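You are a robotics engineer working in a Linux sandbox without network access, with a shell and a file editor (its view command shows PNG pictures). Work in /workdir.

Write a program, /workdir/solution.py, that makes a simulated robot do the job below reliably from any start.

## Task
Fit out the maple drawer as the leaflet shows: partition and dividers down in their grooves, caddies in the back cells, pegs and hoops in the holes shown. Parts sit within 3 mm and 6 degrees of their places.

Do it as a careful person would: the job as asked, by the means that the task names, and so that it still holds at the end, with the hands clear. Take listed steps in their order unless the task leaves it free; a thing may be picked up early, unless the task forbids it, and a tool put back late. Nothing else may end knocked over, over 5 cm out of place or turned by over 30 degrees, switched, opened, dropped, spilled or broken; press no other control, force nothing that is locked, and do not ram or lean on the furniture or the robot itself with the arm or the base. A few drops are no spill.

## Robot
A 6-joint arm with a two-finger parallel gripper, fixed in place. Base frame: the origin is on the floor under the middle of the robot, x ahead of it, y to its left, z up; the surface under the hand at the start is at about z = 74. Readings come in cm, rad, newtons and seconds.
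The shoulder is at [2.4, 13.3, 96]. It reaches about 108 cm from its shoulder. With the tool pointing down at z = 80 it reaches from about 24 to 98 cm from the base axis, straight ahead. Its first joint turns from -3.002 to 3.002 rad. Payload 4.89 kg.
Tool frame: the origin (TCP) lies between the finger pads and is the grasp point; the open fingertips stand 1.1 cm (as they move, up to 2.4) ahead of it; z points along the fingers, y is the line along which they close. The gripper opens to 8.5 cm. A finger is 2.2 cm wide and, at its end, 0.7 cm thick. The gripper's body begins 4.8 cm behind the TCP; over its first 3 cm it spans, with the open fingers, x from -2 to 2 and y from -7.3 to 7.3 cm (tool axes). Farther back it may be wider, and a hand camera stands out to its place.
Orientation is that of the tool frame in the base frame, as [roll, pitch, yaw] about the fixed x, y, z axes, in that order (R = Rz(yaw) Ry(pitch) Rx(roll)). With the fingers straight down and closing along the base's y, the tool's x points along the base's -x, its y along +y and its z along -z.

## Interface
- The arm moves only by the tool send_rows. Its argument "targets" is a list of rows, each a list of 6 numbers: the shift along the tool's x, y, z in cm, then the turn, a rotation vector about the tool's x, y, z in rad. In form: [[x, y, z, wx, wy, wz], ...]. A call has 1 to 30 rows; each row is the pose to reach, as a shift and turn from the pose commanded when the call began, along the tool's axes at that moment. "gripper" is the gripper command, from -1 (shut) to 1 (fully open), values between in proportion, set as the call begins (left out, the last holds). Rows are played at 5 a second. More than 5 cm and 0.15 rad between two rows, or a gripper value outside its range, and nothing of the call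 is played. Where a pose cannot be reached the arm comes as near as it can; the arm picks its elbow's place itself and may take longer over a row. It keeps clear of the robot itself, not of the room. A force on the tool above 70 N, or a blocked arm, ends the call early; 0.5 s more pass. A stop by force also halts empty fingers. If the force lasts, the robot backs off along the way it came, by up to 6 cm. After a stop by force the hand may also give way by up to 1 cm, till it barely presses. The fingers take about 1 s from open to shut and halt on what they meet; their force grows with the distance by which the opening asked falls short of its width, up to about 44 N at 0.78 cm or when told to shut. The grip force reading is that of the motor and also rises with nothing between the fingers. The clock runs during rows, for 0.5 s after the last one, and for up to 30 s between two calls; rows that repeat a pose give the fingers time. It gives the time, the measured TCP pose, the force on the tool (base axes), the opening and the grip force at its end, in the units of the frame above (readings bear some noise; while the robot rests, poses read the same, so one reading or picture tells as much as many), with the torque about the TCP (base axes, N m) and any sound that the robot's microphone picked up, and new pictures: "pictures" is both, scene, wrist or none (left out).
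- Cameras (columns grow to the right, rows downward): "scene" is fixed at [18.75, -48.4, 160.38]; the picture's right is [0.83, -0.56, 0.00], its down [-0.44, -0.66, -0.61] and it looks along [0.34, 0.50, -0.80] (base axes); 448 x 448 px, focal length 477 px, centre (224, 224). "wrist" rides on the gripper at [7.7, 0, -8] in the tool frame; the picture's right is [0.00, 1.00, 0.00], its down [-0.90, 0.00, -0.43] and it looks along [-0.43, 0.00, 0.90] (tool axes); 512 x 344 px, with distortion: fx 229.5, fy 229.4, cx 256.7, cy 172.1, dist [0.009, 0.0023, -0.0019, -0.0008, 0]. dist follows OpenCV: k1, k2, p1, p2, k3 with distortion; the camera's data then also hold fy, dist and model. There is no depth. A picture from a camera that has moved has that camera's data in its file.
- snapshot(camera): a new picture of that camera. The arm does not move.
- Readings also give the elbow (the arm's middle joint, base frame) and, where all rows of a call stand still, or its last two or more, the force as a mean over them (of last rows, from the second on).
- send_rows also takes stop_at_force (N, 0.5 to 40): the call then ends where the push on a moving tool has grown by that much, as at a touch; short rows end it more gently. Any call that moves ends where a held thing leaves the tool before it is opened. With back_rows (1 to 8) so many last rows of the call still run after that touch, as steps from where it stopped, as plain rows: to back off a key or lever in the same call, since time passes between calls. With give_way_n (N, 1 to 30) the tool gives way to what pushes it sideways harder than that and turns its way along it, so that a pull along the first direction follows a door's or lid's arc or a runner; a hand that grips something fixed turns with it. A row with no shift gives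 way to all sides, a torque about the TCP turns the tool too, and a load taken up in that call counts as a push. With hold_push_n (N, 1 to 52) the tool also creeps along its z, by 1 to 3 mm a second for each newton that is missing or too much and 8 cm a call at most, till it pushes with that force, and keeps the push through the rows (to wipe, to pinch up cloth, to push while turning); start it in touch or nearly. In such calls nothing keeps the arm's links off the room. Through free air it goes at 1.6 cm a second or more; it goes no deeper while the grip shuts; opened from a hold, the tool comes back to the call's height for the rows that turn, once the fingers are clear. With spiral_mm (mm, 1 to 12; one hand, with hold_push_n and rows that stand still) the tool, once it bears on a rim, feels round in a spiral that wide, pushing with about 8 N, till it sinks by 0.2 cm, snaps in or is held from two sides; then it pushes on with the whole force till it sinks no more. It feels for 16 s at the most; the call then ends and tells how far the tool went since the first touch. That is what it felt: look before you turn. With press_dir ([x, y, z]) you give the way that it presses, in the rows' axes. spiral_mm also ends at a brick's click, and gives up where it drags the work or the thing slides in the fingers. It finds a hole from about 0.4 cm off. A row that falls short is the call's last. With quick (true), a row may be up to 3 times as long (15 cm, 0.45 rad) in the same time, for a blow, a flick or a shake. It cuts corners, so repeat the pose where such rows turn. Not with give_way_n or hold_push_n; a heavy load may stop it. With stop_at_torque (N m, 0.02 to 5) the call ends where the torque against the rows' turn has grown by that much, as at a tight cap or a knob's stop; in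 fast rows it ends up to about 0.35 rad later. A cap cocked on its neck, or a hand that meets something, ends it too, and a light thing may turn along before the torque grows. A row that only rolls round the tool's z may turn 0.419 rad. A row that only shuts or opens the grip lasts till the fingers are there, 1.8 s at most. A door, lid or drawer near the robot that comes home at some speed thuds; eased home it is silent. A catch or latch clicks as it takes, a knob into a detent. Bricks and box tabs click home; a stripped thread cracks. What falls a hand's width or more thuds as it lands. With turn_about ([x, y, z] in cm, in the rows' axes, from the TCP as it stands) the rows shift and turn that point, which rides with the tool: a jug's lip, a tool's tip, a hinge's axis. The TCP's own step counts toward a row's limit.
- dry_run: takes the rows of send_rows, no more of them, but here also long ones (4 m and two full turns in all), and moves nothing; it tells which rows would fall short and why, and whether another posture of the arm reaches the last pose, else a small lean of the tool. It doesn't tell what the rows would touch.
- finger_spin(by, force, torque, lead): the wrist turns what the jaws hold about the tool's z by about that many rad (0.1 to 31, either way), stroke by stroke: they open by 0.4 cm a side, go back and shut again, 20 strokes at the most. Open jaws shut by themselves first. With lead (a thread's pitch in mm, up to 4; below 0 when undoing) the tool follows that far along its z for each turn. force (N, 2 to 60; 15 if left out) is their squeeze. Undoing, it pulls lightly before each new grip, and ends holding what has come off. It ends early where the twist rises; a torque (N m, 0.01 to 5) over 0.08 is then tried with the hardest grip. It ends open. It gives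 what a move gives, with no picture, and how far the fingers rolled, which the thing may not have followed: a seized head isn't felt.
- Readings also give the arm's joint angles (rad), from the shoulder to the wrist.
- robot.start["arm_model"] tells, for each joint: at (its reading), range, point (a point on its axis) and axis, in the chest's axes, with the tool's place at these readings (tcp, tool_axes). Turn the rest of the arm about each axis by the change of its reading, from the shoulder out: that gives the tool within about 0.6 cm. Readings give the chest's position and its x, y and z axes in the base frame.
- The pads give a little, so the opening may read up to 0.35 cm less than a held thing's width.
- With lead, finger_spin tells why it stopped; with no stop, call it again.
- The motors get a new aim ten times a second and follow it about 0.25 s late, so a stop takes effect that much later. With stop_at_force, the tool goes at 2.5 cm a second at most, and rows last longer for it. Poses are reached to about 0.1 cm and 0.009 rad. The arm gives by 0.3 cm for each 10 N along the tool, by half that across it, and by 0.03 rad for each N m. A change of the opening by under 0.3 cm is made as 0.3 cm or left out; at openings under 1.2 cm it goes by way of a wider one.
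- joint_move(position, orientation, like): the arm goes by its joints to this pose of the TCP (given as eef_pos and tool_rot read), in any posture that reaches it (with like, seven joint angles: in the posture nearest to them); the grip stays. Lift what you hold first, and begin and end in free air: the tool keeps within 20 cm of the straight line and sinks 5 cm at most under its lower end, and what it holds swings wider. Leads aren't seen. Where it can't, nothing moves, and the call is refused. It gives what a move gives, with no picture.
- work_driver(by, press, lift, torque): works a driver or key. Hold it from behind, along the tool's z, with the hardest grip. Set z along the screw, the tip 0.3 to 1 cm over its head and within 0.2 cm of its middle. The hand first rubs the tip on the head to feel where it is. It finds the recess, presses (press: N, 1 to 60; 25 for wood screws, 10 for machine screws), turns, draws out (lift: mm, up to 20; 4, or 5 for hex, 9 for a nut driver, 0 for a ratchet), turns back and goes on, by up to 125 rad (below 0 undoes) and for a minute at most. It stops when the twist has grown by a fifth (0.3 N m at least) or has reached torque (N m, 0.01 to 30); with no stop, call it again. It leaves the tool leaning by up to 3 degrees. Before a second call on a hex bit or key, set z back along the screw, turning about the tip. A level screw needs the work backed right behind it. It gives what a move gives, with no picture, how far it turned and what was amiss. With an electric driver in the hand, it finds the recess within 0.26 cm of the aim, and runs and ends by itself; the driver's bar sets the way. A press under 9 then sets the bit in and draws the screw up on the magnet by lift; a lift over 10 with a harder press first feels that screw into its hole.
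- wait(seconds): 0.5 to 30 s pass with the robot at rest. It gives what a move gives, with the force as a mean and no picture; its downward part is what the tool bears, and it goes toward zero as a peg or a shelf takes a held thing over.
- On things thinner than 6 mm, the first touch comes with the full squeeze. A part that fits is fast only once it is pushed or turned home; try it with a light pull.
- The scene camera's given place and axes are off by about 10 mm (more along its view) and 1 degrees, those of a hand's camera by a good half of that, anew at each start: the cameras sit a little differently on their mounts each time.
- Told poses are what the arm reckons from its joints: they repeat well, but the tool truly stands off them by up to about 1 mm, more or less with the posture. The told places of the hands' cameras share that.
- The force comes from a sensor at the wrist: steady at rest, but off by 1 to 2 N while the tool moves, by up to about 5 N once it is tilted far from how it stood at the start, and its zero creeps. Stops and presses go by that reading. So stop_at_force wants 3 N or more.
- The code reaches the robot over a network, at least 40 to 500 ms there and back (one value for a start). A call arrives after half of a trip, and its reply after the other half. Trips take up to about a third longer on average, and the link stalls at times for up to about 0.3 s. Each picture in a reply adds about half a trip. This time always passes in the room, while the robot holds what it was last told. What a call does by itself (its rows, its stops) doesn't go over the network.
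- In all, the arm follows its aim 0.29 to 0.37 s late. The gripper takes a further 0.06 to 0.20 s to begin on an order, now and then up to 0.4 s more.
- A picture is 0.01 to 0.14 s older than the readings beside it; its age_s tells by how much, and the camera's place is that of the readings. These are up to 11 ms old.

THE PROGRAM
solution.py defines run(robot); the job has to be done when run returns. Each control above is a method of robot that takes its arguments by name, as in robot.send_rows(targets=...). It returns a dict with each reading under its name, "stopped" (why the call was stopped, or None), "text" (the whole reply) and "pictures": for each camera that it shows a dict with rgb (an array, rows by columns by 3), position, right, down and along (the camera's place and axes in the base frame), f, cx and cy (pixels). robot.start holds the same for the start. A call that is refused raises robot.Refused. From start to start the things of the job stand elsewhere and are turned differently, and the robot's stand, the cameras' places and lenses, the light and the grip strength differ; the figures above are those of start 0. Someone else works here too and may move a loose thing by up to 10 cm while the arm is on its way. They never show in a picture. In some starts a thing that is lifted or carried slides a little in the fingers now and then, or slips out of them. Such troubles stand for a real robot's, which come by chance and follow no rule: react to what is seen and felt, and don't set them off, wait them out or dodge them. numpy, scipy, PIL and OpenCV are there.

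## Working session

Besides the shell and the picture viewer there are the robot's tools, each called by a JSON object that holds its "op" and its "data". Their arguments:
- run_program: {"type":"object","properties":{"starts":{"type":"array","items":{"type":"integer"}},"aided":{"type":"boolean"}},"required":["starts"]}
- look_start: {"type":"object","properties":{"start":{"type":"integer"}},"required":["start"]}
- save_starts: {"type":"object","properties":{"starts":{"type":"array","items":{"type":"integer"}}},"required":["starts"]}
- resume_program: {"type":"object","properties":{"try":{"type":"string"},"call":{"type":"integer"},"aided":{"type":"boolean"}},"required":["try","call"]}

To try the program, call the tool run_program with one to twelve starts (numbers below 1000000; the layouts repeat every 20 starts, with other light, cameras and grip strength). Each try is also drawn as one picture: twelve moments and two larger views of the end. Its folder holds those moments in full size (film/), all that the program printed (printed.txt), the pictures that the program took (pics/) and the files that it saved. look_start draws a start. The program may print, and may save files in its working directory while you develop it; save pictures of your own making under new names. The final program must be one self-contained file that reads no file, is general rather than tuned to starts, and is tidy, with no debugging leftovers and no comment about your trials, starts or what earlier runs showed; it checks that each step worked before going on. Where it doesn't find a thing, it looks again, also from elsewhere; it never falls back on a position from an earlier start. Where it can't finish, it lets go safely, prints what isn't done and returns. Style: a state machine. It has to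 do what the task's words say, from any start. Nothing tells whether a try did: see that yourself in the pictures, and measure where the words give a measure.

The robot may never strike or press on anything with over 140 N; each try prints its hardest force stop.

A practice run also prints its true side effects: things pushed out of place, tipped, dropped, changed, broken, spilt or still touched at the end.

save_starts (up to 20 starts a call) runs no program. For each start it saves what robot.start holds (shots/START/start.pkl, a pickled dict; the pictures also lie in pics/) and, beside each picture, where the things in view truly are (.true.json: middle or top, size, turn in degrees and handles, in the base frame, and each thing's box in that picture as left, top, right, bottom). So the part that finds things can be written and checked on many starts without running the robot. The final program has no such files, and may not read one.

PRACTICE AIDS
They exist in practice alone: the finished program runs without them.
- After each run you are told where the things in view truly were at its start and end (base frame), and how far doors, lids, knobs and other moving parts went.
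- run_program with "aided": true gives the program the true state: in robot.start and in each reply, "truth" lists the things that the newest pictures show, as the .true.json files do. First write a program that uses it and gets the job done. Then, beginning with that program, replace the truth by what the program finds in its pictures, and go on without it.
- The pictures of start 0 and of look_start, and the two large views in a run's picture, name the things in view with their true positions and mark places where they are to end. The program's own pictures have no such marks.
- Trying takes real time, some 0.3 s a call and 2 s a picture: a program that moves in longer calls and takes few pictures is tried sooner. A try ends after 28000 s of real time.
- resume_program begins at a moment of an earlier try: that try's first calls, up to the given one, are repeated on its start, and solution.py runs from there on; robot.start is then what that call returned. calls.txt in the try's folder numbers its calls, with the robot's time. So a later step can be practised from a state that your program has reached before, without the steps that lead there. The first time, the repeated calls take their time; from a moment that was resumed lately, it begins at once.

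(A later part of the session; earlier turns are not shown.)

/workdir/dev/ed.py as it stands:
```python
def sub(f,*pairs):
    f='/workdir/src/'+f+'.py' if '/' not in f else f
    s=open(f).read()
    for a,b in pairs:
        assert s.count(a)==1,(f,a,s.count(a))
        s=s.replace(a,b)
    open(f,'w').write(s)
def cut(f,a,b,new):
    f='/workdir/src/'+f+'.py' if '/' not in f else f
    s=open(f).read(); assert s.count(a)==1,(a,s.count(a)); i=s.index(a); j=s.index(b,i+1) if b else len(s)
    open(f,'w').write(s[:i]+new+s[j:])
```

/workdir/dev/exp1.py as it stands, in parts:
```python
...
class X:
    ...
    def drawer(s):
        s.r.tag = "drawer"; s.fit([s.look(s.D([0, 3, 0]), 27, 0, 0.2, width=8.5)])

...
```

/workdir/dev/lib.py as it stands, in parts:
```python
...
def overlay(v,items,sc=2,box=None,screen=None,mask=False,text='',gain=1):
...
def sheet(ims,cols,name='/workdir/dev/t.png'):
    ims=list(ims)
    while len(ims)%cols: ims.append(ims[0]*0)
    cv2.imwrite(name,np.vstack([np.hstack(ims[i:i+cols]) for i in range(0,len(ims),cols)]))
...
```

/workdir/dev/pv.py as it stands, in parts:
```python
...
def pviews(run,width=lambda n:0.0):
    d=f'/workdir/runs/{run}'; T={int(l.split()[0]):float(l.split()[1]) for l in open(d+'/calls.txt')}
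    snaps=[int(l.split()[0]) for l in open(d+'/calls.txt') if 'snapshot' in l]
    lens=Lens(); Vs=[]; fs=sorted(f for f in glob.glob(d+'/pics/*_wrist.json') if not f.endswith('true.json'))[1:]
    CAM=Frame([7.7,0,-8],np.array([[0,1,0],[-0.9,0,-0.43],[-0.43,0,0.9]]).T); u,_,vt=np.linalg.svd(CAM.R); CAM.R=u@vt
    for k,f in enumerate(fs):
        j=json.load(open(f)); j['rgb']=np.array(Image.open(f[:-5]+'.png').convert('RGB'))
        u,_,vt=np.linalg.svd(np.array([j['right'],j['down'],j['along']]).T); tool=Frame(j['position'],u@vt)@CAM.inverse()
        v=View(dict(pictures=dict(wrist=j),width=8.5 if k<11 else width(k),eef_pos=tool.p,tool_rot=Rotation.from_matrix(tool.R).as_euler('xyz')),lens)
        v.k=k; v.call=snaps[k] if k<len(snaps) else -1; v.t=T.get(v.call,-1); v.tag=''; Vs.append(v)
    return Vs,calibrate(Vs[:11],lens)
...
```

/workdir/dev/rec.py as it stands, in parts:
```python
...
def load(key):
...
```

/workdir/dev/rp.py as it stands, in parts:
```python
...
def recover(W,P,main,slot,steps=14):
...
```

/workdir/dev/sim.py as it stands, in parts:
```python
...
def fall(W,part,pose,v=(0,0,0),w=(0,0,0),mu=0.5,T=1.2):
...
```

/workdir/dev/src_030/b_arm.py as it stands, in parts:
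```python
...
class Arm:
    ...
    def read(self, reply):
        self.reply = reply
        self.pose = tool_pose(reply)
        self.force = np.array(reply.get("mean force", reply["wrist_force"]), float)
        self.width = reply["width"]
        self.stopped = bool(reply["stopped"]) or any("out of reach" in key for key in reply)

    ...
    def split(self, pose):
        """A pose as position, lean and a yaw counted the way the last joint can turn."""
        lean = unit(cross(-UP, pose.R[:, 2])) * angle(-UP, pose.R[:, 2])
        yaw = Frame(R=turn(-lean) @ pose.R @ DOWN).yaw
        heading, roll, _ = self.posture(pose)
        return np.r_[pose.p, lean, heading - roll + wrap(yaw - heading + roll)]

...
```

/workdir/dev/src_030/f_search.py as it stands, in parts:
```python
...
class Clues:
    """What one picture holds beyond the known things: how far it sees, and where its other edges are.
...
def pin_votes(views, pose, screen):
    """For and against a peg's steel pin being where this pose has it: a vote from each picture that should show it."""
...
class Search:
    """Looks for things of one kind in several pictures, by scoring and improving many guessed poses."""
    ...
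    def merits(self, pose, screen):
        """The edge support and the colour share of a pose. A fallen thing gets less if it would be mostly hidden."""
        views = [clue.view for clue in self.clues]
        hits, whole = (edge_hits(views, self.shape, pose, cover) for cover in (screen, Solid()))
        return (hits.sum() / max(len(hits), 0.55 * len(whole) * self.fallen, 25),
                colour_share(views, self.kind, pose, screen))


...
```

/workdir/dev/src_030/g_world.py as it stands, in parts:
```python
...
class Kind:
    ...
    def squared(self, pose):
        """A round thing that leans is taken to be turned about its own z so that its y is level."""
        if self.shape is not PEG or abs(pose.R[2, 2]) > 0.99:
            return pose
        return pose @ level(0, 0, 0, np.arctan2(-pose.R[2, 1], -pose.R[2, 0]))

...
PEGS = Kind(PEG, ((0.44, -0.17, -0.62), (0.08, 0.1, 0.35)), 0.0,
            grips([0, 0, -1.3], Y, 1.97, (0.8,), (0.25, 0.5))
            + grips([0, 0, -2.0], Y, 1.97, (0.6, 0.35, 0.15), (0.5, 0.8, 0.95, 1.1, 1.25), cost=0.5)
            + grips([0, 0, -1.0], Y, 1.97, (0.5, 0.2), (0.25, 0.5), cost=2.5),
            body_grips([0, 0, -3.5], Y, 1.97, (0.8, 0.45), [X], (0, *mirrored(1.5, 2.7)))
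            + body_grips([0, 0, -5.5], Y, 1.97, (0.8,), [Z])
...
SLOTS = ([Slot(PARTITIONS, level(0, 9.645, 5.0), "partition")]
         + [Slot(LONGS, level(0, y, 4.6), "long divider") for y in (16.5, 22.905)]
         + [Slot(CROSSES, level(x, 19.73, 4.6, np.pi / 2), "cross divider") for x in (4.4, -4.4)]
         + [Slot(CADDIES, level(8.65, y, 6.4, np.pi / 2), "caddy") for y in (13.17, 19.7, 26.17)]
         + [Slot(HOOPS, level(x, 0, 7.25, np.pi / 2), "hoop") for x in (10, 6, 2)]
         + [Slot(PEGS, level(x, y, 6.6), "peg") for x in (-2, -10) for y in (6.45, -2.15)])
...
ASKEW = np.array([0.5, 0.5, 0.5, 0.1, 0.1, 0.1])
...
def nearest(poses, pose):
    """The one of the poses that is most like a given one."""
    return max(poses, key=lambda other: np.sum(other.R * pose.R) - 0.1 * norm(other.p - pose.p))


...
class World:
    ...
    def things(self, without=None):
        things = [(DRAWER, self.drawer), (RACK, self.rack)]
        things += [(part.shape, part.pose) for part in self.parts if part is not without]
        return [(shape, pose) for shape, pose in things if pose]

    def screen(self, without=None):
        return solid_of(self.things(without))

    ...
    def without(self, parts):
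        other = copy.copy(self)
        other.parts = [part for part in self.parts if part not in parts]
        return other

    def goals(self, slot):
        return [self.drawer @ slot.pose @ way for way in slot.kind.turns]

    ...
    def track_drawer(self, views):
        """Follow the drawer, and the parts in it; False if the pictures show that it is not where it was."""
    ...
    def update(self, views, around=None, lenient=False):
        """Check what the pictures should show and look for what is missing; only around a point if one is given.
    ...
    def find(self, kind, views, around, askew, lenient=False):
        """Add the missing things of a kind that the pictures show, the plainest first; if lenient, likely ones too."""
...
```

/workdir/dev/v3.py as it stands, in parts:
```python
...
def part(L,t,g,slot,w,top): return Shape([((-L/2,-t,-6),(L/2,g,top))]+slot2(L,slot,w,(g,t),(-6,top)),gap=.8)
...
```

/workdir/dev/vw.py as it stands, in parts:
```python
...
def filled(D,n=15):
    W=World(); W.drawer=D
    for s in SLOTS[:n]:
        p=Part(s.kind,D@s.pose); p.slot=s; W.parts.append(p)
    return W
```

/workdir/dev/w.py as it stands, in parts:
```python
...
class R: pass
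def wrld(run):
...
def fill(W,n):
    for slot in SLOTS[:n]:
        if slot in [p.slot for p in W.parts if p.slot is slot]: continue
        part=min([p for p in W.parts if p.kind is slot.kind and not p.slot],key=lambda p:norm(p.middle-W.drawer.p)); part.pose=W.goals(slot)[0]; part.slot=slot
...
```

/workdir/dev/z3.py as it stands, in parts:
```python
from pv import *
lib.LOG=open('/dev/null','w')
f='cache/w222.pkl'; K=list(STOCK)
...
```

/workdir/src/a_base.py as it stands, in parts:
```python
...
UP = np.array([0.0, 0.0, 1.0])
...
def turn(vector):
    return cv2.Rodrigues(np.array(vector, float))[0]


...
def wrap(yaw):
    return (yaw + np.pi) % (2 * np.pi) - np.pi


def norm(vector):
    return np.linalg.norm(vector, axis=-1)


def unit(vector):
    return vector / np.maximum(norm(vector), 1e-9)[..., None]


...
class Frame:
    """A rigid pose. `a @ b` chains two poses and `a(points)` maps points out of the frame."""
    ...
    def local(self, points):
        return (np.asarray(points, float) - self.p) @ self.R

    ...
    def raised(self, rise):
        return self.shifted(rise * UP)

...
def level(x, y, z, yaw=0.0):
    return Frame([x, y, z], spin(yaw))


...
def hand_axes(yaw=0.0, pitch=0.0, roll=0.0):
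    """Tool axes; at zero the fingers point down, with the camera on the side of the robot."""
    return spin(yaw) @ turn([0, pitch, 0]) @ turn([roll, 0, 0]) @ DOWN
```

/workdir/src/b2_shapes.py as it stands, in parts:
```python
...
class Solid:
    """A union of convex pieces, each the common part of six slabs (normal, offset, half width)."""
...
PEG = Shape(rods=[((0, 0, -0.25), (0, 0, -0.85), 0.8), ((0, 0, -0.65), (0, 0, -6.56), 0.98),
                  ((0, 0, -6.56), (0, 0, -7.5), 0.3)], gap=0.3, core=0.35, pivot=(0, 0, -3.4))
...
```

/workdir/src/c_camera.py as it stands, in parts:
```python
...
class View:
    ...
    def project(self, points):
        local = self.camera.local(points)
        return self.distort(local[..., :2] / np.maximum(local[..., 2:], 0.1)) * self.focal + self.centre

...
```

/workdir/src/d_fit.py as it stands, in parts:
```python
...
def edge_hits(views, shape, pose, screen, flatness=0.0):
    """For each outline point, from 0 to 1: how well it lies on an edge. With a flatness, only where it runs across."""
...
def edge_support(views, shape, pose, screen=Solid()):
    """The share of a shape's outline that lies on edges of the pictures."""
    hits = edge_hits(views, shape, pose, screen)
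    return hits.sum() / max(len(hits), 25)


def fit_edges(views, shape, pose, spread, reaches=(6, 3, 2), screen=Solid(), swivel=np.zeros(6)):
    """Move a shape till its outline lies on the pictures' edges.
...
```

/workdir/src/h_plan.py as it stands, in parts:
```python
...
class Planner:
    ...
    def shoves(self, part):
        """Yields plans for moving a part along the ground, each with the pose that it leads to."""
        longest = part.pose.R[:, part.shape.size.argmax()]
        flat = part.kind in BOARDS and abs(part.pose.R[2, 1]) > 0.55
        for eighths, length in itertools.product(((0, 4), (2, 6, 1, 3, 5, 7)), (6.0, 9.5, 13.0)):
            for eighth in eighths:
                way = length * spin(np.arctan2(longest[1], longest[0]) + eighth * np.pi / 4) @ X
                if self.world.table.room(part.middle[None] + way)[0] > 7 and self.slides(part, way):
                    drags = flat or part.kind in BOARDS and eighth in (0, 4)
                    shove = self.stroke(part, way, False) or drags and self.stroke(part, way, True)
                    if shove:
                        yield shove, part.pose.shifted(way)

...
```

```bash
cd /workdir/dev; export OMP_NUM_THREADS=1 OPENBLAS_NUM_THREADS=1; cat > z4.py <<'E'
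from pv import *
Vs,D=pviews('030_start228'); print(len(Vs),D.p,D.yaw)
for v in Vs:
    if v.t>520: print('%d:%.0f(%s)'%(v.k,v.t,','.join('%.0f'%c for c in D.local(v.tool.p))),end=' ')
pickle.dump([(v.k,v.t,v.tool.p) for v in Vs],open('cache/k228.pkl','wb'))
E
python z4.py; ls cache | grep drops
```

```text
258 [70.45 15.13 76.22] -3.1330400482940437
65:524(6,-0,16) 66:531(-15,44,14) 67:537(-15,44,7) 68:546(2,0,18) 69:551(2,0,10) 70:554(2,0,10) 71:568(2,0,8) 72:573(2,0,13) 73:578(2,-0,10) 74:582(2,-0,11) 75:616(2,-0,8) 76:622(2,-0,15) 77:630(-25,30,12) 78:636(-26,29,5) 79:645(-2,7,17) 80:650(-2,7,9) 81:675(-2,7,7) 82:679(-2,7,12) 83:683(-2,7,9) 84:694(-2,7,7) 85:700(-3,9,14) 86:707(-8,58,12) 87:713(-8,58,5) 88:723(-2,-2,17) 89:728(-2,-2,9) 90:739(-2,-2,14) 91:747(-19,57,12) 92:754(-21,57,5) 93:763(-9,6,16) 94:768(-10,6,9) 95:793(-10,6,7) 96:798(-8,6,14) 97:806(3,60,12) 98:812(3,60,5) 99:822(-10,-2,17) 100:827(-10,-2,9) 101:852(-10,-2,7) 102:857(-10,-2,14) 103:865(-2,12,24) 104:870(3,11,24) 105:875(2,6,24) 106:881(-3,6,24) 107:888(-5,3,25) 108:894(1,3,25) 109:900(1,9,25) 110:905(-5,10,25) 111:913(-3,7,19) 112:918(-2,7,19) 113:923(-1,6,19) 114:928(-2,6,19) 115:932(-3,6,19) 116:947(19,-4,43) 117:952(32,36,32) 118:957(17,23,30) 119:961(15,49,31) 120:966(-0,41,32) 121:970(-3,6,35) 122:976(3,-26,30) 123:981(20,-42,32) 124:1019(-3,13,23) 125:1024(3,12,23) 126:1030(3,6,23) 127:1035(-3,6,23) 128:1053(9,20,14) 129:1059(9,20,7) 130:1068(4,61,17) 131:1073(4,61,9) 132:1083(4,61,14) 133:1088(-1,61,23) 134:1096(7,58,23) 135:1104(4,66,23) 136:1109(7,24,25) 137:1114(13,22,25) 138:1120(11,16,25) 139:1126(5,18,24) 140:1137(8,19,19) 141:1141(9,19,19) 142:1146(9,19,19) 143:1151(9,20,19) 144:1156(8,21,19) 145:1173(19,-4,43) 146:1177(32,36,32) 147:1182(17,23,30) 148:1186(15,49,31) 149:1191(-0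,40,32) 150:1196(-3,6,35) 151:1201(3,-26,30) 152:1206(20,-42,32) 153:1237(-3,13,23) 154:1242(3,12,23) 155:1248(3,6,23) 156:1253(-3,6,23) 157:1276(4,61,12) 158:1282(4,61,5) 159:1290(9,55,14) 160:1294(9,55,8) 161:1304(9,55,13) 162:1310(4,55,23) 163:1318(12,52,23) 164:1326(9,60,23) 165:1330(7,24,25) 166:1336(13,22,25) 167:1341(11,16,25) 168:1347(5,18,25) 169:1358(8,19,19) 170:1363(9,19,19) 171:1368(9,19,19) 172:1372(9,20,19) 173:1377(8,21,19) 174:1394(19,-4,43) 175:1398(32,36,32) 176:1404(18,23,30) 177:1408(15,49,31) 178:1412(-0,41,32) 179:1416(-3,6,35) 180:1422(3,-26,30) 181:1427(20,-42,32) 182:1458(-3,13,23) 183:1463(3,12,23) 184:1469(3,6,23) 185:1474(-3,6,23) 186:1498(9,55,12) 187:1504(9,55,5) 188:1513(9,20,17) 189:1517(9,20,14) 190:1531(9,20,14) 191:1536(5,18,23) 192:1541(10,16,23) 193:1547(13,22,23) 194:1552(7,24,23) 195:1563(8,21,17) 196:1568(9,20,17) 197:1572(9,20,17) 198:1577(9,19,17) 199:1582(8,19,17) 200:1599(15,0,39) 201:1604(29,40,29) 202:1609(14,27,26) 203:1613(12,54,27) 204:1618(-4,45,29) 205:1623(-7,10,31) 206:1628(-0,-23,28) 207:1634(16,-38,28) 208:1663(-3,13,23) 209:1668(3,12,23) 210:1674(3,6,23) 211:1679(-3,6,23) 212:1689(-5,3,25) 213:1695(1,3,25) 214:1700(1,9,25) 215:1706(-5,10,25) 216:1716(-3,7,19) 217:1720(-2,7,19) 218:1725(-1,6,19) 219:1730(-2,6,19) 220:1735(-3,6,19) 221:1750(15,-0,39) 222:1755(29,40,29) 223:1760(14,26,26) 224:1764(12,53,27) 225:1769(-4,44,29) 226:1774(-7,10,31) 227:1779(-0,-23,28) 228:1784(16,-38,28) 229:1810(-3,13,23) 230:1815(3,12,23) 231:1821(3,6,23) 232:1826(-3,6,23) 233:1836(5,18,23) 234:1842(10,16,23) 235:1847(12,22,23) 236:1853(7,24,23) 237:1862(8,21,17) 238:1867(9,20,17) 239:1871(9,20,17) 240:1876(9,19,17) 241:1881(8,19,17) 242:1896(15,-0,39) 243:1900(29,40,29) 244:1905(14,26,26) 245:1909(12,54,27) 246:1914(-4,44,29) 247:1919(-6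,10,31) 248:1924(-0,-23,28) 249:1930(16,-38,28) 250:1954(-3,13,23) 251:1960(3,12,23) 252:1965(3,6,23) 253:1971(-3,6,23) 254:1979(-5,3,25) 255:1985(1,3,25) 256:1990(1,9,25) 257:1996(-5,10,25) drops0.pkl
drops1.pkl
dropsG.pkl
```

```bash
cd /workdir/dev; export OMP_NUM_THREADS=1 OPENBLAS_NUM_THREADS=1; cat > z5.py <<'E'
from pv import *
d='/workdir/runs/'+sys.argv[1]; fs=sorted(f for f in glob.glob(d+'/pics/*_wrist.png'))[1:]
ims=[]
for k in sys.argv[2:]:
    im=np.clip(cv2.imread(fs[int(k)])*1.25,0,255).astype(np.uint8); cv2.putText(im,k,(3,14),0,.5,(0,255,255),1); ims.append(im)
sheet(ims,3)
E
python z5.py 030_start228 80 81 82 83 84 85 89 103 106; awk '$2>640 && $2<702' ../runs/030_start228/calls.txt | awk '{printf "%s:%s ",$2,substr($4,1,2)}'
```

```text
640.5:se 644.7:se 645.2:sn 647.7:se 649.5:se 650.0:sn 651.8:se 654.5:se 673.1:se 674.8:se 675.3:sn 678.3:se 678.8:sn 681.1:se 682.9:se 683.4:sn 685.6:se 688.5:se 692.2:se 693.8:se 694.3:sn 696.6:se 699.0:se 699.5:sn 
```

View /workdir/dev/t.png

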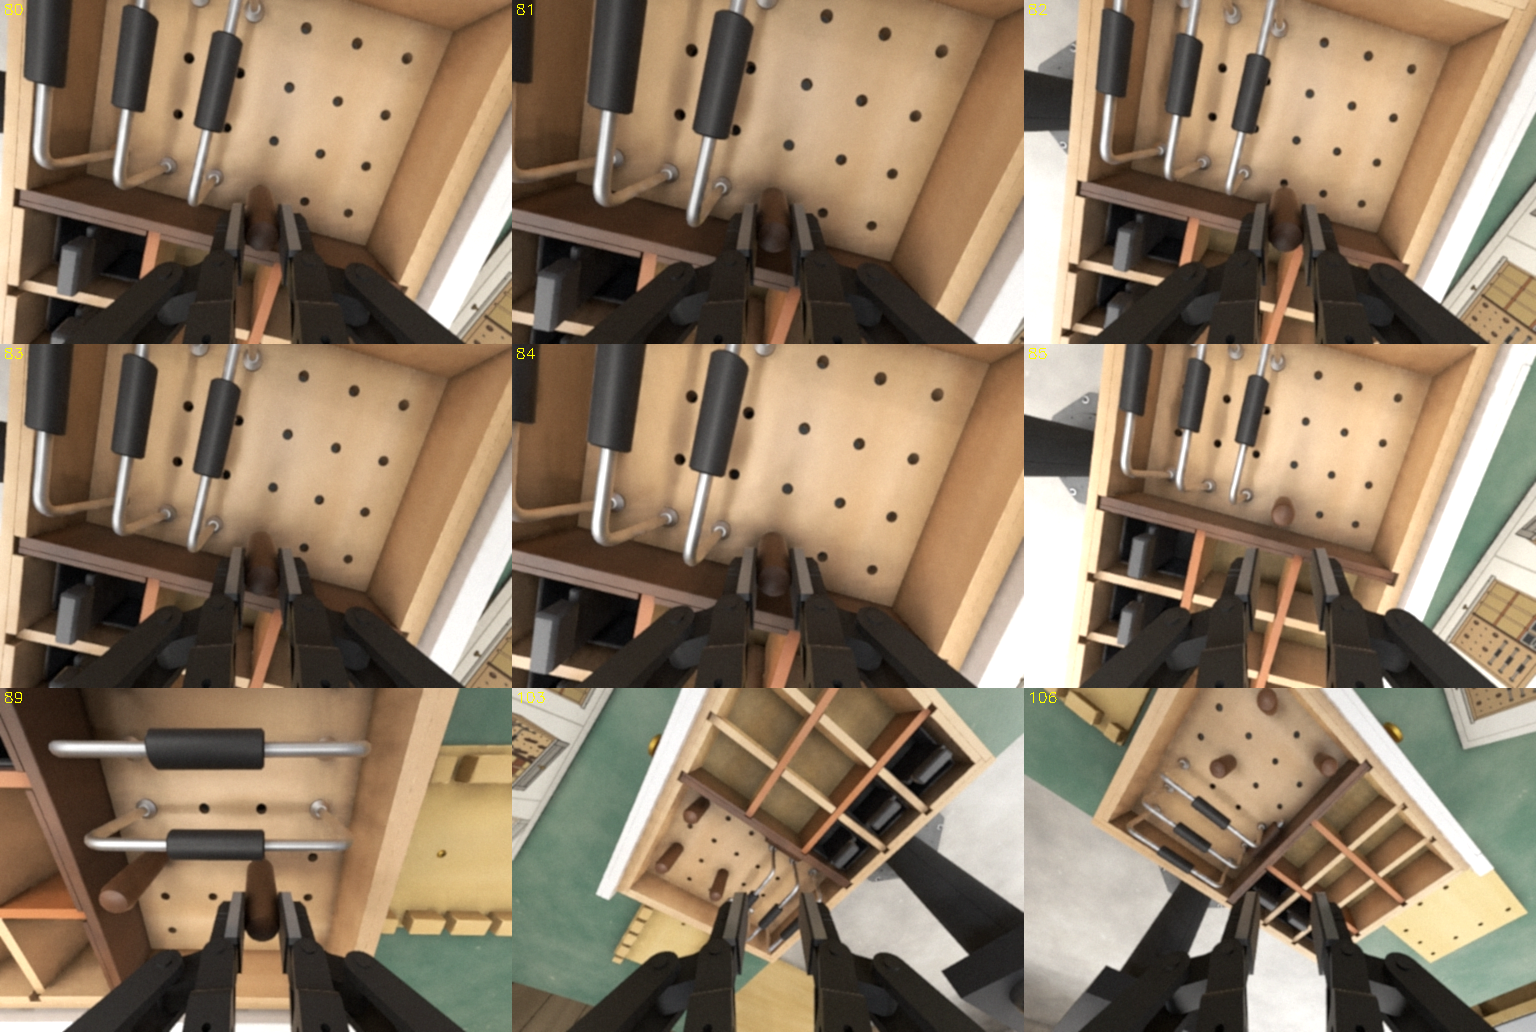

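```bash
cd /workdir/dev; export OMP_NUM_THREADS=1 OPENBLAS_NUM_THREADS=1; python z5.py 030_start228 90 93 94 95 96 99 100 101 102; awk '$2>720 && $2<860' ../runs/030_start228/calls.txt | awk '{printf "%s/%s:%s ",$1,$2,substr($4,1,2)}'
```

```text
317/722.3:se 318/722.8:sn 319/725.3:se 320/727.1:se 321/727.6:sn 322/729.4:se 323/732.6:se 324/734.3:se 325/736.3:se 326/738.9:se 327/739.4:sn 328/745.3:se 329/746.9:se 330/747.4:sn 331/750.5:se 332/753.1:se 333/753.6:sn 334/756.3:se 335/757.9:se 336/762.7:se 337/763.2:sn 338/765.8:se 339/767.6:se 340/768.1:sn 341/769.8:se 342/772.5:se 343/791.1:se 344/792.7:se 345/793.2:sn 346/795.6:se 347/798.0:se 348/798.5:sn 349/803.7:se 350/805.3:se 351/805.8:sn 352/808.7:se 353/811.5:se 354/812.0:sn 355/814.7:se 356/816.3:se 357/821.7:se 358/822.2:sn 359/824.7:se 360/826.5:se 361/827.0:sn 362/828.8:se 363/831.4:se 364/849.8:se 365/851.4:se 366/851.9:sn 367/854.2:se 368/856.6:se 369/857.1:sn 
```

View /workdir/dev/t.png

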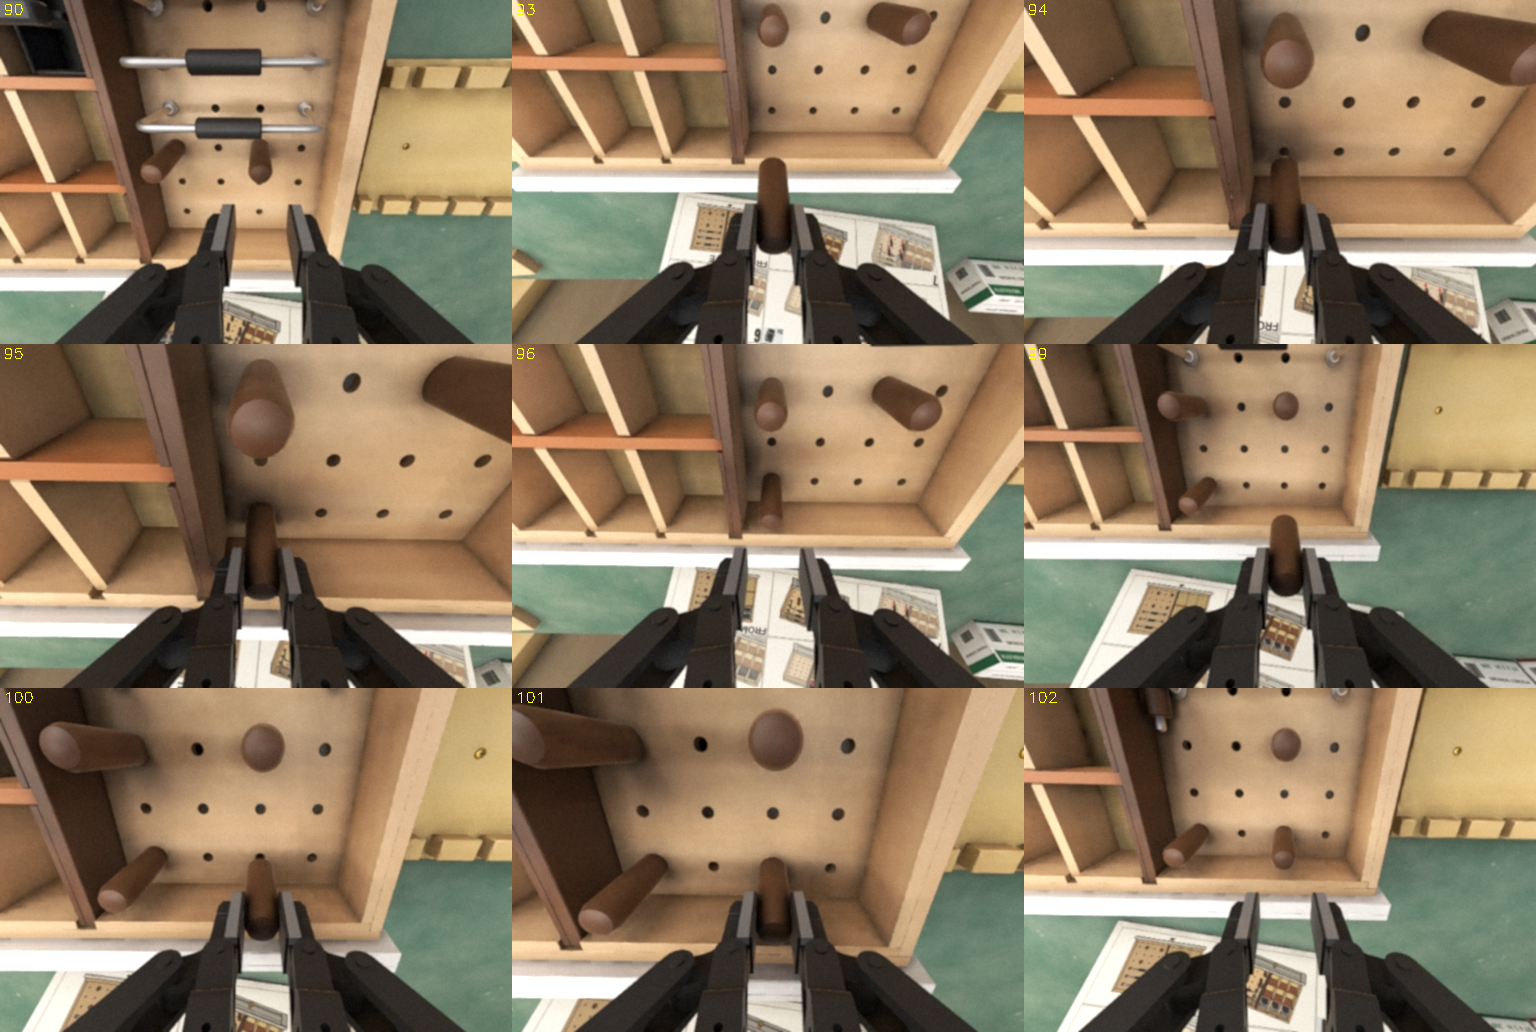

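```bash
cd /workdir/dev; export OMP_NUM_THREADS=1 OPENBLAS_NUM_THREADS=1; cat > z6.py <<'E'
from pv import *
wd={k:2.0 for k in range(79,102)}; wd.update({k:2.9 for k in (85,90,96,102)})
Vs,D=pviews('030_start228',lambda k:wd.get(k,2.9))
W=filled(D,11); W.lens=Vs[0].lens; lib.LOG=open('/dev/null','w')
for ks in ([85,89,90],[89,90,93,94],[93,94,95,96],[96,99,100,101],[85,89,90,93,94,95,96,99,100,101]):
    vs=[Vs[k] for k in ks]; W.track_drawer(vs); D=W.drawer; sc=W.screen()
    for s in (11,12):
      out=[]
      for up in (0,0.5,0.9):
        p=fit_edges(vs,PEG,(D@SLOTS[s].pose).raised(up),ASKEW,(7,5,3,2),sc); out.append((edge_support(vs,PEG,p,sc),p))
      m,p=max(out,key=lambda e:e[0]); print(ks,s,'%.2f'%m,'top',D.local(p.p),'pin',D.local(p([0,0,-7.5])))
for k in (80,81,82,83,84,85): print(k,D.local(Vs[k].tool.p))
ims=[overlay(Vs[k],[(PEG,D@SLOTS[11].pose)],sc=3,box=b,text=str(k),gain=1.5) for k,b in ((81,(180,150,170,115)),(84,(180,150,170,115)),(85,(180,120,170,115)),(89,(70,130,170,115)),(100,(10,0,170,115)),(101,(0,0,170,115)))]
sheet(ims,3)
E
python z6.py
```

```text
[85, 89, 90] 11 0.74 top [-2.01  6.49  6.53] pin [-2.12  6.59 -0.97]
[85, 89, 90] 12 0.44 top [-2.1  -2.18  6.23] pin [-2.77 -2.12 -1.24]
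[89, 90, 93, 94] 11 0.74 top [-1.99  6.46  6.58] pin [-2.03  6.5  -0.92]
[89, 90, 93, 94] 12 0.70 top [-1.94 -2.15  6.61] pin [-1.96 -2.19 -0.89]
[93, 94, 95, 96] 11 0.72 top [-2.    6.47  6.59] pin [-2.04  6.48 -0.91]
[93, 94, 95, 96] 12 0.84 top [-1.95 -2.16  6.58] pin [-1.98 -2.21 -0.92]
[96, 99, 100, 101] 11 0.65 top [-2.03  6.46  6.56] pin [-2.11  6.46 -0.94]
[96, 99, 100, 101] 12 0.66 top [-1.95 -2.17  6.55] pin [-2.   -2.24 -0.95]
[85, 89, 90, 93, 94, 95, 96, 99, 100, 101] 11 0.70 top [-2.01  6.46  6.57] pin [-2.07  6.48 -0.93]
[85, 89, 90, 93, 94, 95, 96, 99, 100, 101] 12 0.59 top [-1.95 -2.17  6.58] pin [-1.98 -2.21 -0.92]
80 [-2.1   6.8   8.94]
81 [-1.95  6.62  6.68]
82 [-1.96  6.64 11.65]
83 [-2.13  6.76  8.9 ]
84 [-2.16  6.84  6.65]
85 [-2.8   8.83 13.85]
```

View /workdir/dev/t.png

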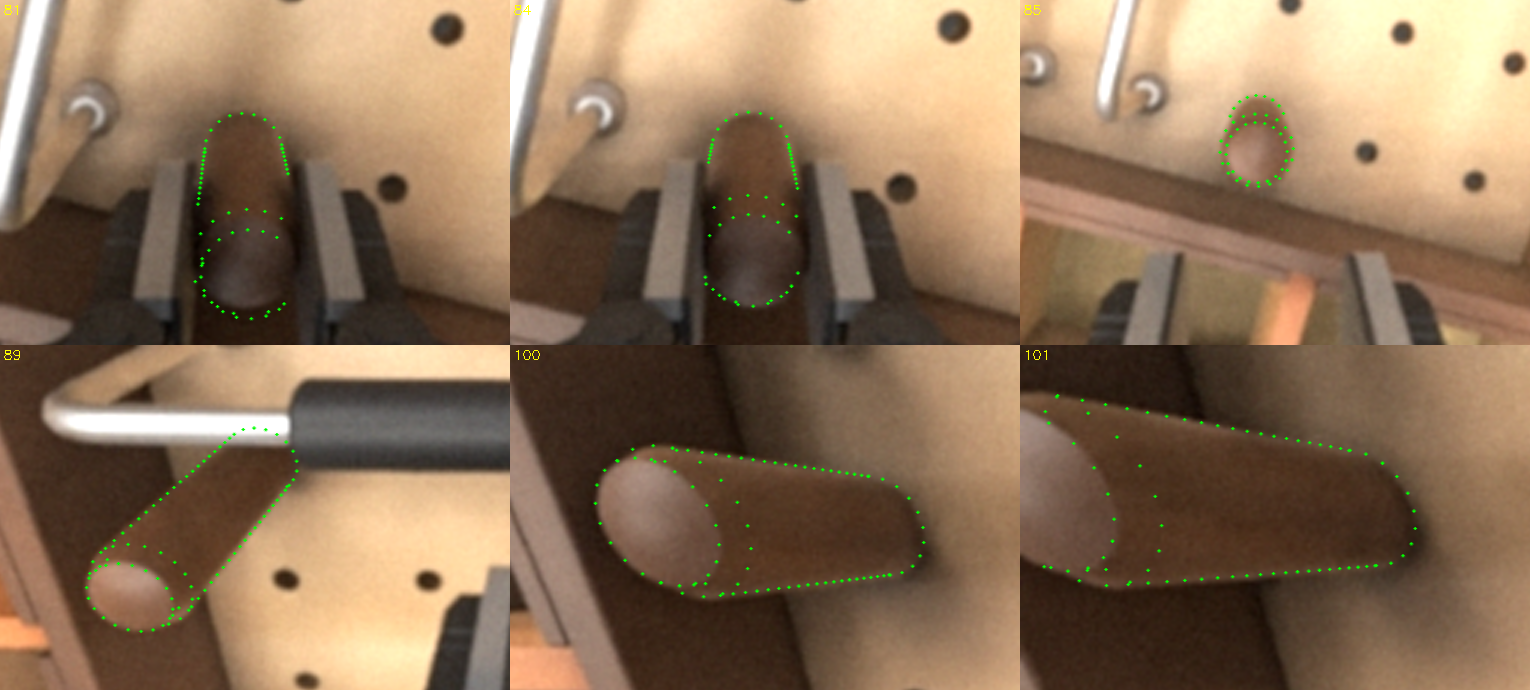

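```bash
cd /workdir/dev; export OMP_NUM_THREADS=1 OPENBLAS_NUM_THREADS=1; cat > z7.py <<'E'
from pv import *
Vs,D=pviews('030_start228',lambda k:2.9)
lib.LOG=open('/dev/null','w'); W,P=wrld('030_start228'); W.lens=Vs[0].lens; fill(W,15); part=[q for q in W.parts if q.slot is SLOTS[11]][0]; W.parts.remove(part); part.slot=None
W.track_drawer(Vs[103:107]); D=W.drawer; lib.LOG=sys.stdout
true=D@Frame([2.7,8.0,1.0],turn([0,np.pi/2,0]))@Frame(-PEG.middle); lib.TRUTH[('peg',tuple(true(PEG.middle)))]=0
true=fit_edges(Vs[102:116],PEG,true,ASKEW,(5,3,2),W.screen()); print(D.local(true(PEG.middle)),true.R[:,2])
for vs in (Vs[103:107],Vs[107:111],Vs[111:116],Vs[124:128]):
    S=Search([Clues(v,W.things(),W.table) for v in vs],PEGS,True)
    print('true',np.round(S.merits(true,W.screen()),2),[len(edge_hits([v],PEG,true,W.screen())) for v in vs],[round(edge_support([v],PEG,true,W.screen()),2) for v in vs],len(edge_hits(vs,PEG,true,Solid())),pin_votes(vs,true,W.screen()))
    W2=W.without([]); W2.lost=[]; W2.find(PEGS,vs,D([-2,6.45,3]),True)
ims=[]
for k in (102,103,106,107,110,111,112,114,115,124,126,127):
    v=Vs[k]; c=v.project(true(PEG.middle)); ims.append(overlay(v,[(PEG,true)],sc=3,box=(c[0]-55,c[1]-40,110,80),screen=W.screen(),text=str(k),gain=1.8))
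sheet(ims,4)
part.pose=PEGS.squared(true); part.views=[1]; W.parts.append(part); P.arm.aim=Frame(part.middle+22*UP,hand_axes(0.5))
from rp import recover
t=time.time(); print(recover(W,P,part,SLOTS[11]),time.time()-t)
E
python z7.py
```

```text
[2.77 7.94 0.83] [-1.    0.02 -0.04]
true [0.4  0.68] [36, 45, 74, 81] [np.float64(0.8), np.float64(0.68), np.float64(0.22), np.float64(0.23)] 353 0.37326217
true [0.4  0.68] [80, 71, 46, 42] [np.float64(0.28), np.float64(0.17), np.float64(0.66), np.float64(0.73)] 348 0.18161297
true [0.5 0.7] [45, 39, 86, 75, 80] [np.float64(0.75), np.float64(0.73), np.float64(0.63), np.float64(0.37), np.float64(0.24)] 425 3.5428321
true [0.39 0.72] [33, 42, 74, 81] [np.float64(0.67), np.float64(0.64), np.float64(0.3), np.float64(0.23)] 352 0.7806729
(False, ['<hoop>aside w1.4 c0.6 0.00>0.00 [ 8.9 55.1  2.2] [0. 0. 1.]', '<hoop>aside w1.4 c0.5 0.00>0.00 [ 8.8 44.1  2.2] [0. 0. 1.]', 'shove[0. 1.] [3.4 6.4 1. ] [-1. -0. -0.]', '<hoop>aside w0.6 c11.7 0.85>0.72 [ 3.9 61.1 -1.5] [ 0. -1. -0.]', 'aside w7.2 c5.6 0.00>0.26 [ 11.4 -15.9  -1.3] [-1.  -0.3  0. ]', '<hoop>aside w0.6 c4.7 0.00>0.00 [ 8.9 55.1 -1.5] [ 0. -1.  0.]', '<hoop>aside w0.6 c4.5 0.00>0.00 [ 8.9 55.1 -1.5] [ 0. -1.  0.]', '<hoop>aside w0.6 c4.4 0.00>0.00 [ 8.9 55.1 -1.5] [ 0. -1.  0.]', '<hoop>aside w0.6 c4.4 0.00>0.00 [ 8.9 55.1 -1.5] [ 0. -1.  0.]', '<hoop>aside w0.6 c4.4 0.00>0.00 [ 8.9 55.1 -1.5] [ 0. -1.  0.]', '<hoop>aside w0.6 c4.4 0.00>0.00 [ 8.9 55.1 -1.5] [ 0. -1.  0.]', '<hoop>aside w0.6 c4.4 0.00>0.00 [ 8.9 55.1 -1.5] [ 0. -1.  0.]', 'LOOP']) 213.4687135219574
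```

View /workdir/dev/t.png

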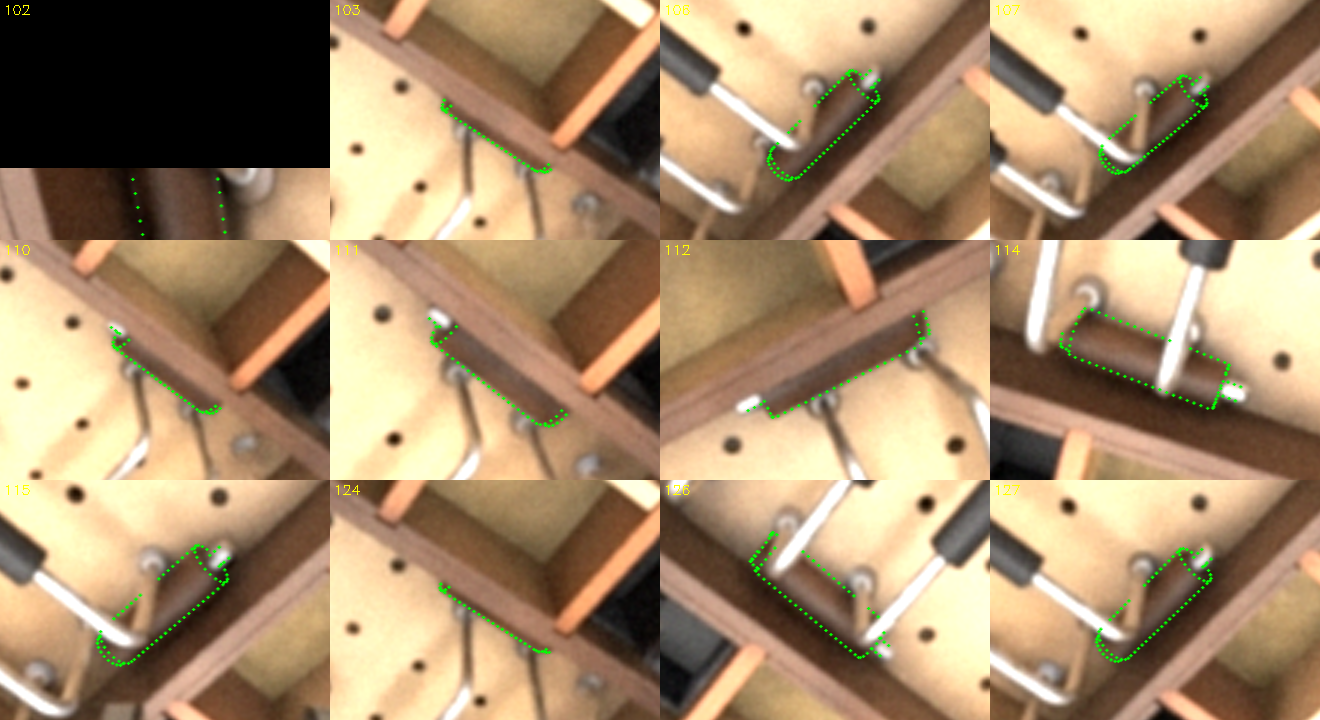

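```bash
cd /workdir/dev; export OMP_NUM_THREADS=1 OPENBLAS_NUM_THREADS=1; cat gap.py; python - <<'E'
import pickle,collections
for n in '01G':
    S=pickle.load(open('cache/drops%s.pkl'%n,'rb')); print(n,len(S),collections.Counter(s[1] for s in S))
E
ls g25.txt r1.txt r2.txt; grep -c . g25.txt; grep -c BAD g25.txt; grep BAD g25.txt | cut -c1-200; cat cs.py | head -50; cat b5.py
```

```text
# ---- development only: let boards fall into the gap between drawer and rack
GAPS = {int(DROP_RANDOM.choice(c)) for c in ([0, 1], [2, 3], [4])}
_travel2 = Job.travel
def travel2(self, end, width=None):
    n = SLOTS.index(self.slot) if self.slot else None
    if self.hold and n in GAPS and self.robot.tag == "carry" and not self.aside and self.part.pose.R[2, 2] > 0.99:
        GAPS.remove(n); W, part = self.world, self.part
        r = W.drawer.local(W.rack.p); d = DROP_RANDOM.uniform(0.3, 1.3) + part.shape.size[1] / 2
        y = 30.54 + d if r[1] > 0 else -10.45 - d
        x = max(r[0] * DROP_RANDOM.uniform(0.3, 1), -13.7 + part.shape.size[0] / 2)
        pose = nearest([W.drawer @ level(x, y, RIM + 2.7) @ w for w in BOTH_WAYS], part.pose)
        tool = pose @ self.hold.inverse()
        _travel2(self, tool.raised(6)); self.arm.feel(tool); self.holding()
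        self.arm.jaws(self.arm.width + 0.5); self.arm.move(self.arm.aim.raised(5)); self.arm.jaws(0)
        log("   DROPPED", self.slot.name, x, d)
        return False
    return _travel2(self, end, width)
Job.travel = travel2
0 20 Counter({5: 2, 6: 2, 7: 2, 8: 2, 9: 2, 10: 2, 11: 2, 12: 2, 13: 2, 14: 2})
1 340 Counter({5: 34, 6: 34, 7: 34, 8: 34, 9: 34, 10: 34, 11: 34, 12: 34, 13: 34, 14: 34})
G 25 Counter({2: 7, 0: 6, 4: 5, 1: 4, 3: 3})
g25.txt
r1.txt
r2.txt
25
0
from w import *
lib.LOG=open('/dev/null','w')
K=list(STOCK)
NAMES={'caddy':CADDIES,'hoop':HOOPS,'peg':PEGS,'long':LONGS,'cross':CROSSES,'partition':PARTITIONS}
def cases(runs=None):
    for f in sorted(glob.glob('/workdir/dev/cache/cases/*.pkl')):
        if runs and not any(r in f for r in runs): continue
        for c in pickle.load(open(f,'rb')): yield c
def build(c):
    W,P=wrld(c['run']); W.drawer=Frame(*c['drawer']); W.parts=[]
    for k,p,R_,s in c['parts']:
        q=Part(K[k],Frame(p,R_)); q.slot=SLOTS[s[0]] if s else None; W.parts.append(q)
    V=[]
    for d in c['views']:
        v=View.__new__(View); v.__dict__.update(d); v.tool=Frame(*d['tool']); v.told=Frame(*d['told']); v.lens=W.lens; V.append(v)
    return W,V
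def key(c,name): return '%s@%d:%s'%(c['run'][:3]+'_'+c['run'][-3:],c['t0'],name)
def found(W,V,c,kind,lenient=False,n=1):
    W=copy.copy(W); W.parts=list(W.parts); W.lost=[]; m=len(W.parts)
    W.missing=lambda k: n-(len(W.parts)-m)
    W.find(kind,V,c['point'],True,lenient)
    out=[]
    for p in W.parts[m:]:
        sc=W.screen(p); out.append((p.pose.p,p.pose.R,edge_support(V,kind.shape,p.pose,sc),float(colour_share(V,kind,p.pose,sc))))
    return out
from cs import *
k=sys.argv[1]; name=k.split(':')[1]; kind=NAMES[name]; sh=kind.shape
c=next(c for c in cases([k[:3]+'_start'+k[4:7]]) if key(c,name)==k); W,V=build(c)
print(c['point'],[(nm(p),p.middle.round().tolist(),bool(p.slot)) for p in W.parts if p.kind is kind])
for rep in range(int(sys.argv[2])):
    s=Search([Clues(v,W.things(),W.table) for v in V],kind,True); cand=s.candidates(W.table.cloud(c["point"],112,16))
    ps=[W.polished(s,V,p) for p in cand]
    for p,q in list(zip(cand,ps))[:7]: print(p(sh.middle),p.R[2],'%.2f'%edge_support(V,sh,p,W.screen()), '%.2f'%s.scores(p(sh.pivot)[None],p.R[None],0.2)[0], q and '%s %s %.2f %.2f gap %.2f in %.2f'%(q.middle,q.pose.R[2],edge_support(V,sh,q.pose,W.screen()),colour_share(V,kind,q.pose,W.screen()),Obstacles(W.things()).gap(sh,q.pose),np.mean(W.screen().distance(q.pose(sh.probes[0]))<0)))
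    print()
sheet([overlay(v,[(sh,p) for p in cand[:2]],sc=1,gain=1.3) for v in V],2)
```

```bash
cd /workdir/dev; export OMP_NUM_THREADS=1 OPENBLAS_NUM_THREADS=1; ls cache/*.pkl | grep start | wc -l; cat > simb.py <<'E'
from sim import *
lib.LOG=open('/dev/null','w'); rng=np.random.default_rng(7); out=[]
runs=sorted(os.path.basename(f)[:-4] for f in glob.glob('cache/0*start*.pkl')); by={}
for r in runs: by[int(r.split('start')[1])%20]=r
print(sorted(by))
for run in by.values():
    for n in range(5):
        W,P=wrld(run)
        if not W.rack: continue
        fill(W,n); slot=SLOTS[n]
        part=min([p for p in W.parts if p.kind is slot.kind and not p.slot],key=lambda p:norm(p.middle-W.drawer.p))
        goal=nearest(W.goals(slot),part.pose); home=part.pose
        for k in range(2):
            # slips on the way, more often early on it
            f=rng.uniform(0.05,0.85); top_=max(goal.p[2]+8.6,83.9+part.shape.size[2])
            yaw=home.yaw+f*wrap(goal.yaw-home.yaw); p=home.p*(1-f)+goal.p*f
            pose=level(p[0]+rng.normal()*.15,p[1]+rng.normal()*.15,top_,yaw)@Frame(R=turn(rng.normal(size=3)*.03))
            q=fall(W,part,pose,unit((goal.p-home.p)*[1,1,0])*rng.uniform(5,20),rng.normal(size=3)*0.7,mu=rng.uniform(.35,.8))
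            out.append((run,n,q.p,q.R))
pickle.dump(out,open('cache/dropsB.pkl','wb')); print(len(out))
E
time python simb.py
python - <<'E'
exec(open('ed.py').read())
sub('h_plan',('''        for eighths, length in itertools.product(((0, 4), (2, 6, 1, 3, 5, 7)), (6.0, 9.5, 13.0)):
            for eighth in eighths:
''','''        for lengths, eighths in itertools.product(((6, 9.5, 13), (4.5, 3, 1.8)), ((0, 4), (2, 6, 1, 3, 5, 7))):
            for length, eighth in itertools.product(lengths, eighths):
'''))
E
(timeout 420 python rp.py B 'range(0,len(S),2)' > rb0.txt 2>&1 &) ; (timeout 420 python rp.py B 'range(1,len(S),2)' > rb1.txt 2>&1 &) ; sleep 1
```

```text
64
[0, 1, 2, 3, 4, 5, 6, 7, 8, 9, 10, 11, 12, 13, 14, 15, 16, 17, 18, 19]
200
real	0m38.534s
user	0m37.369s
sys	0m0.103s
```

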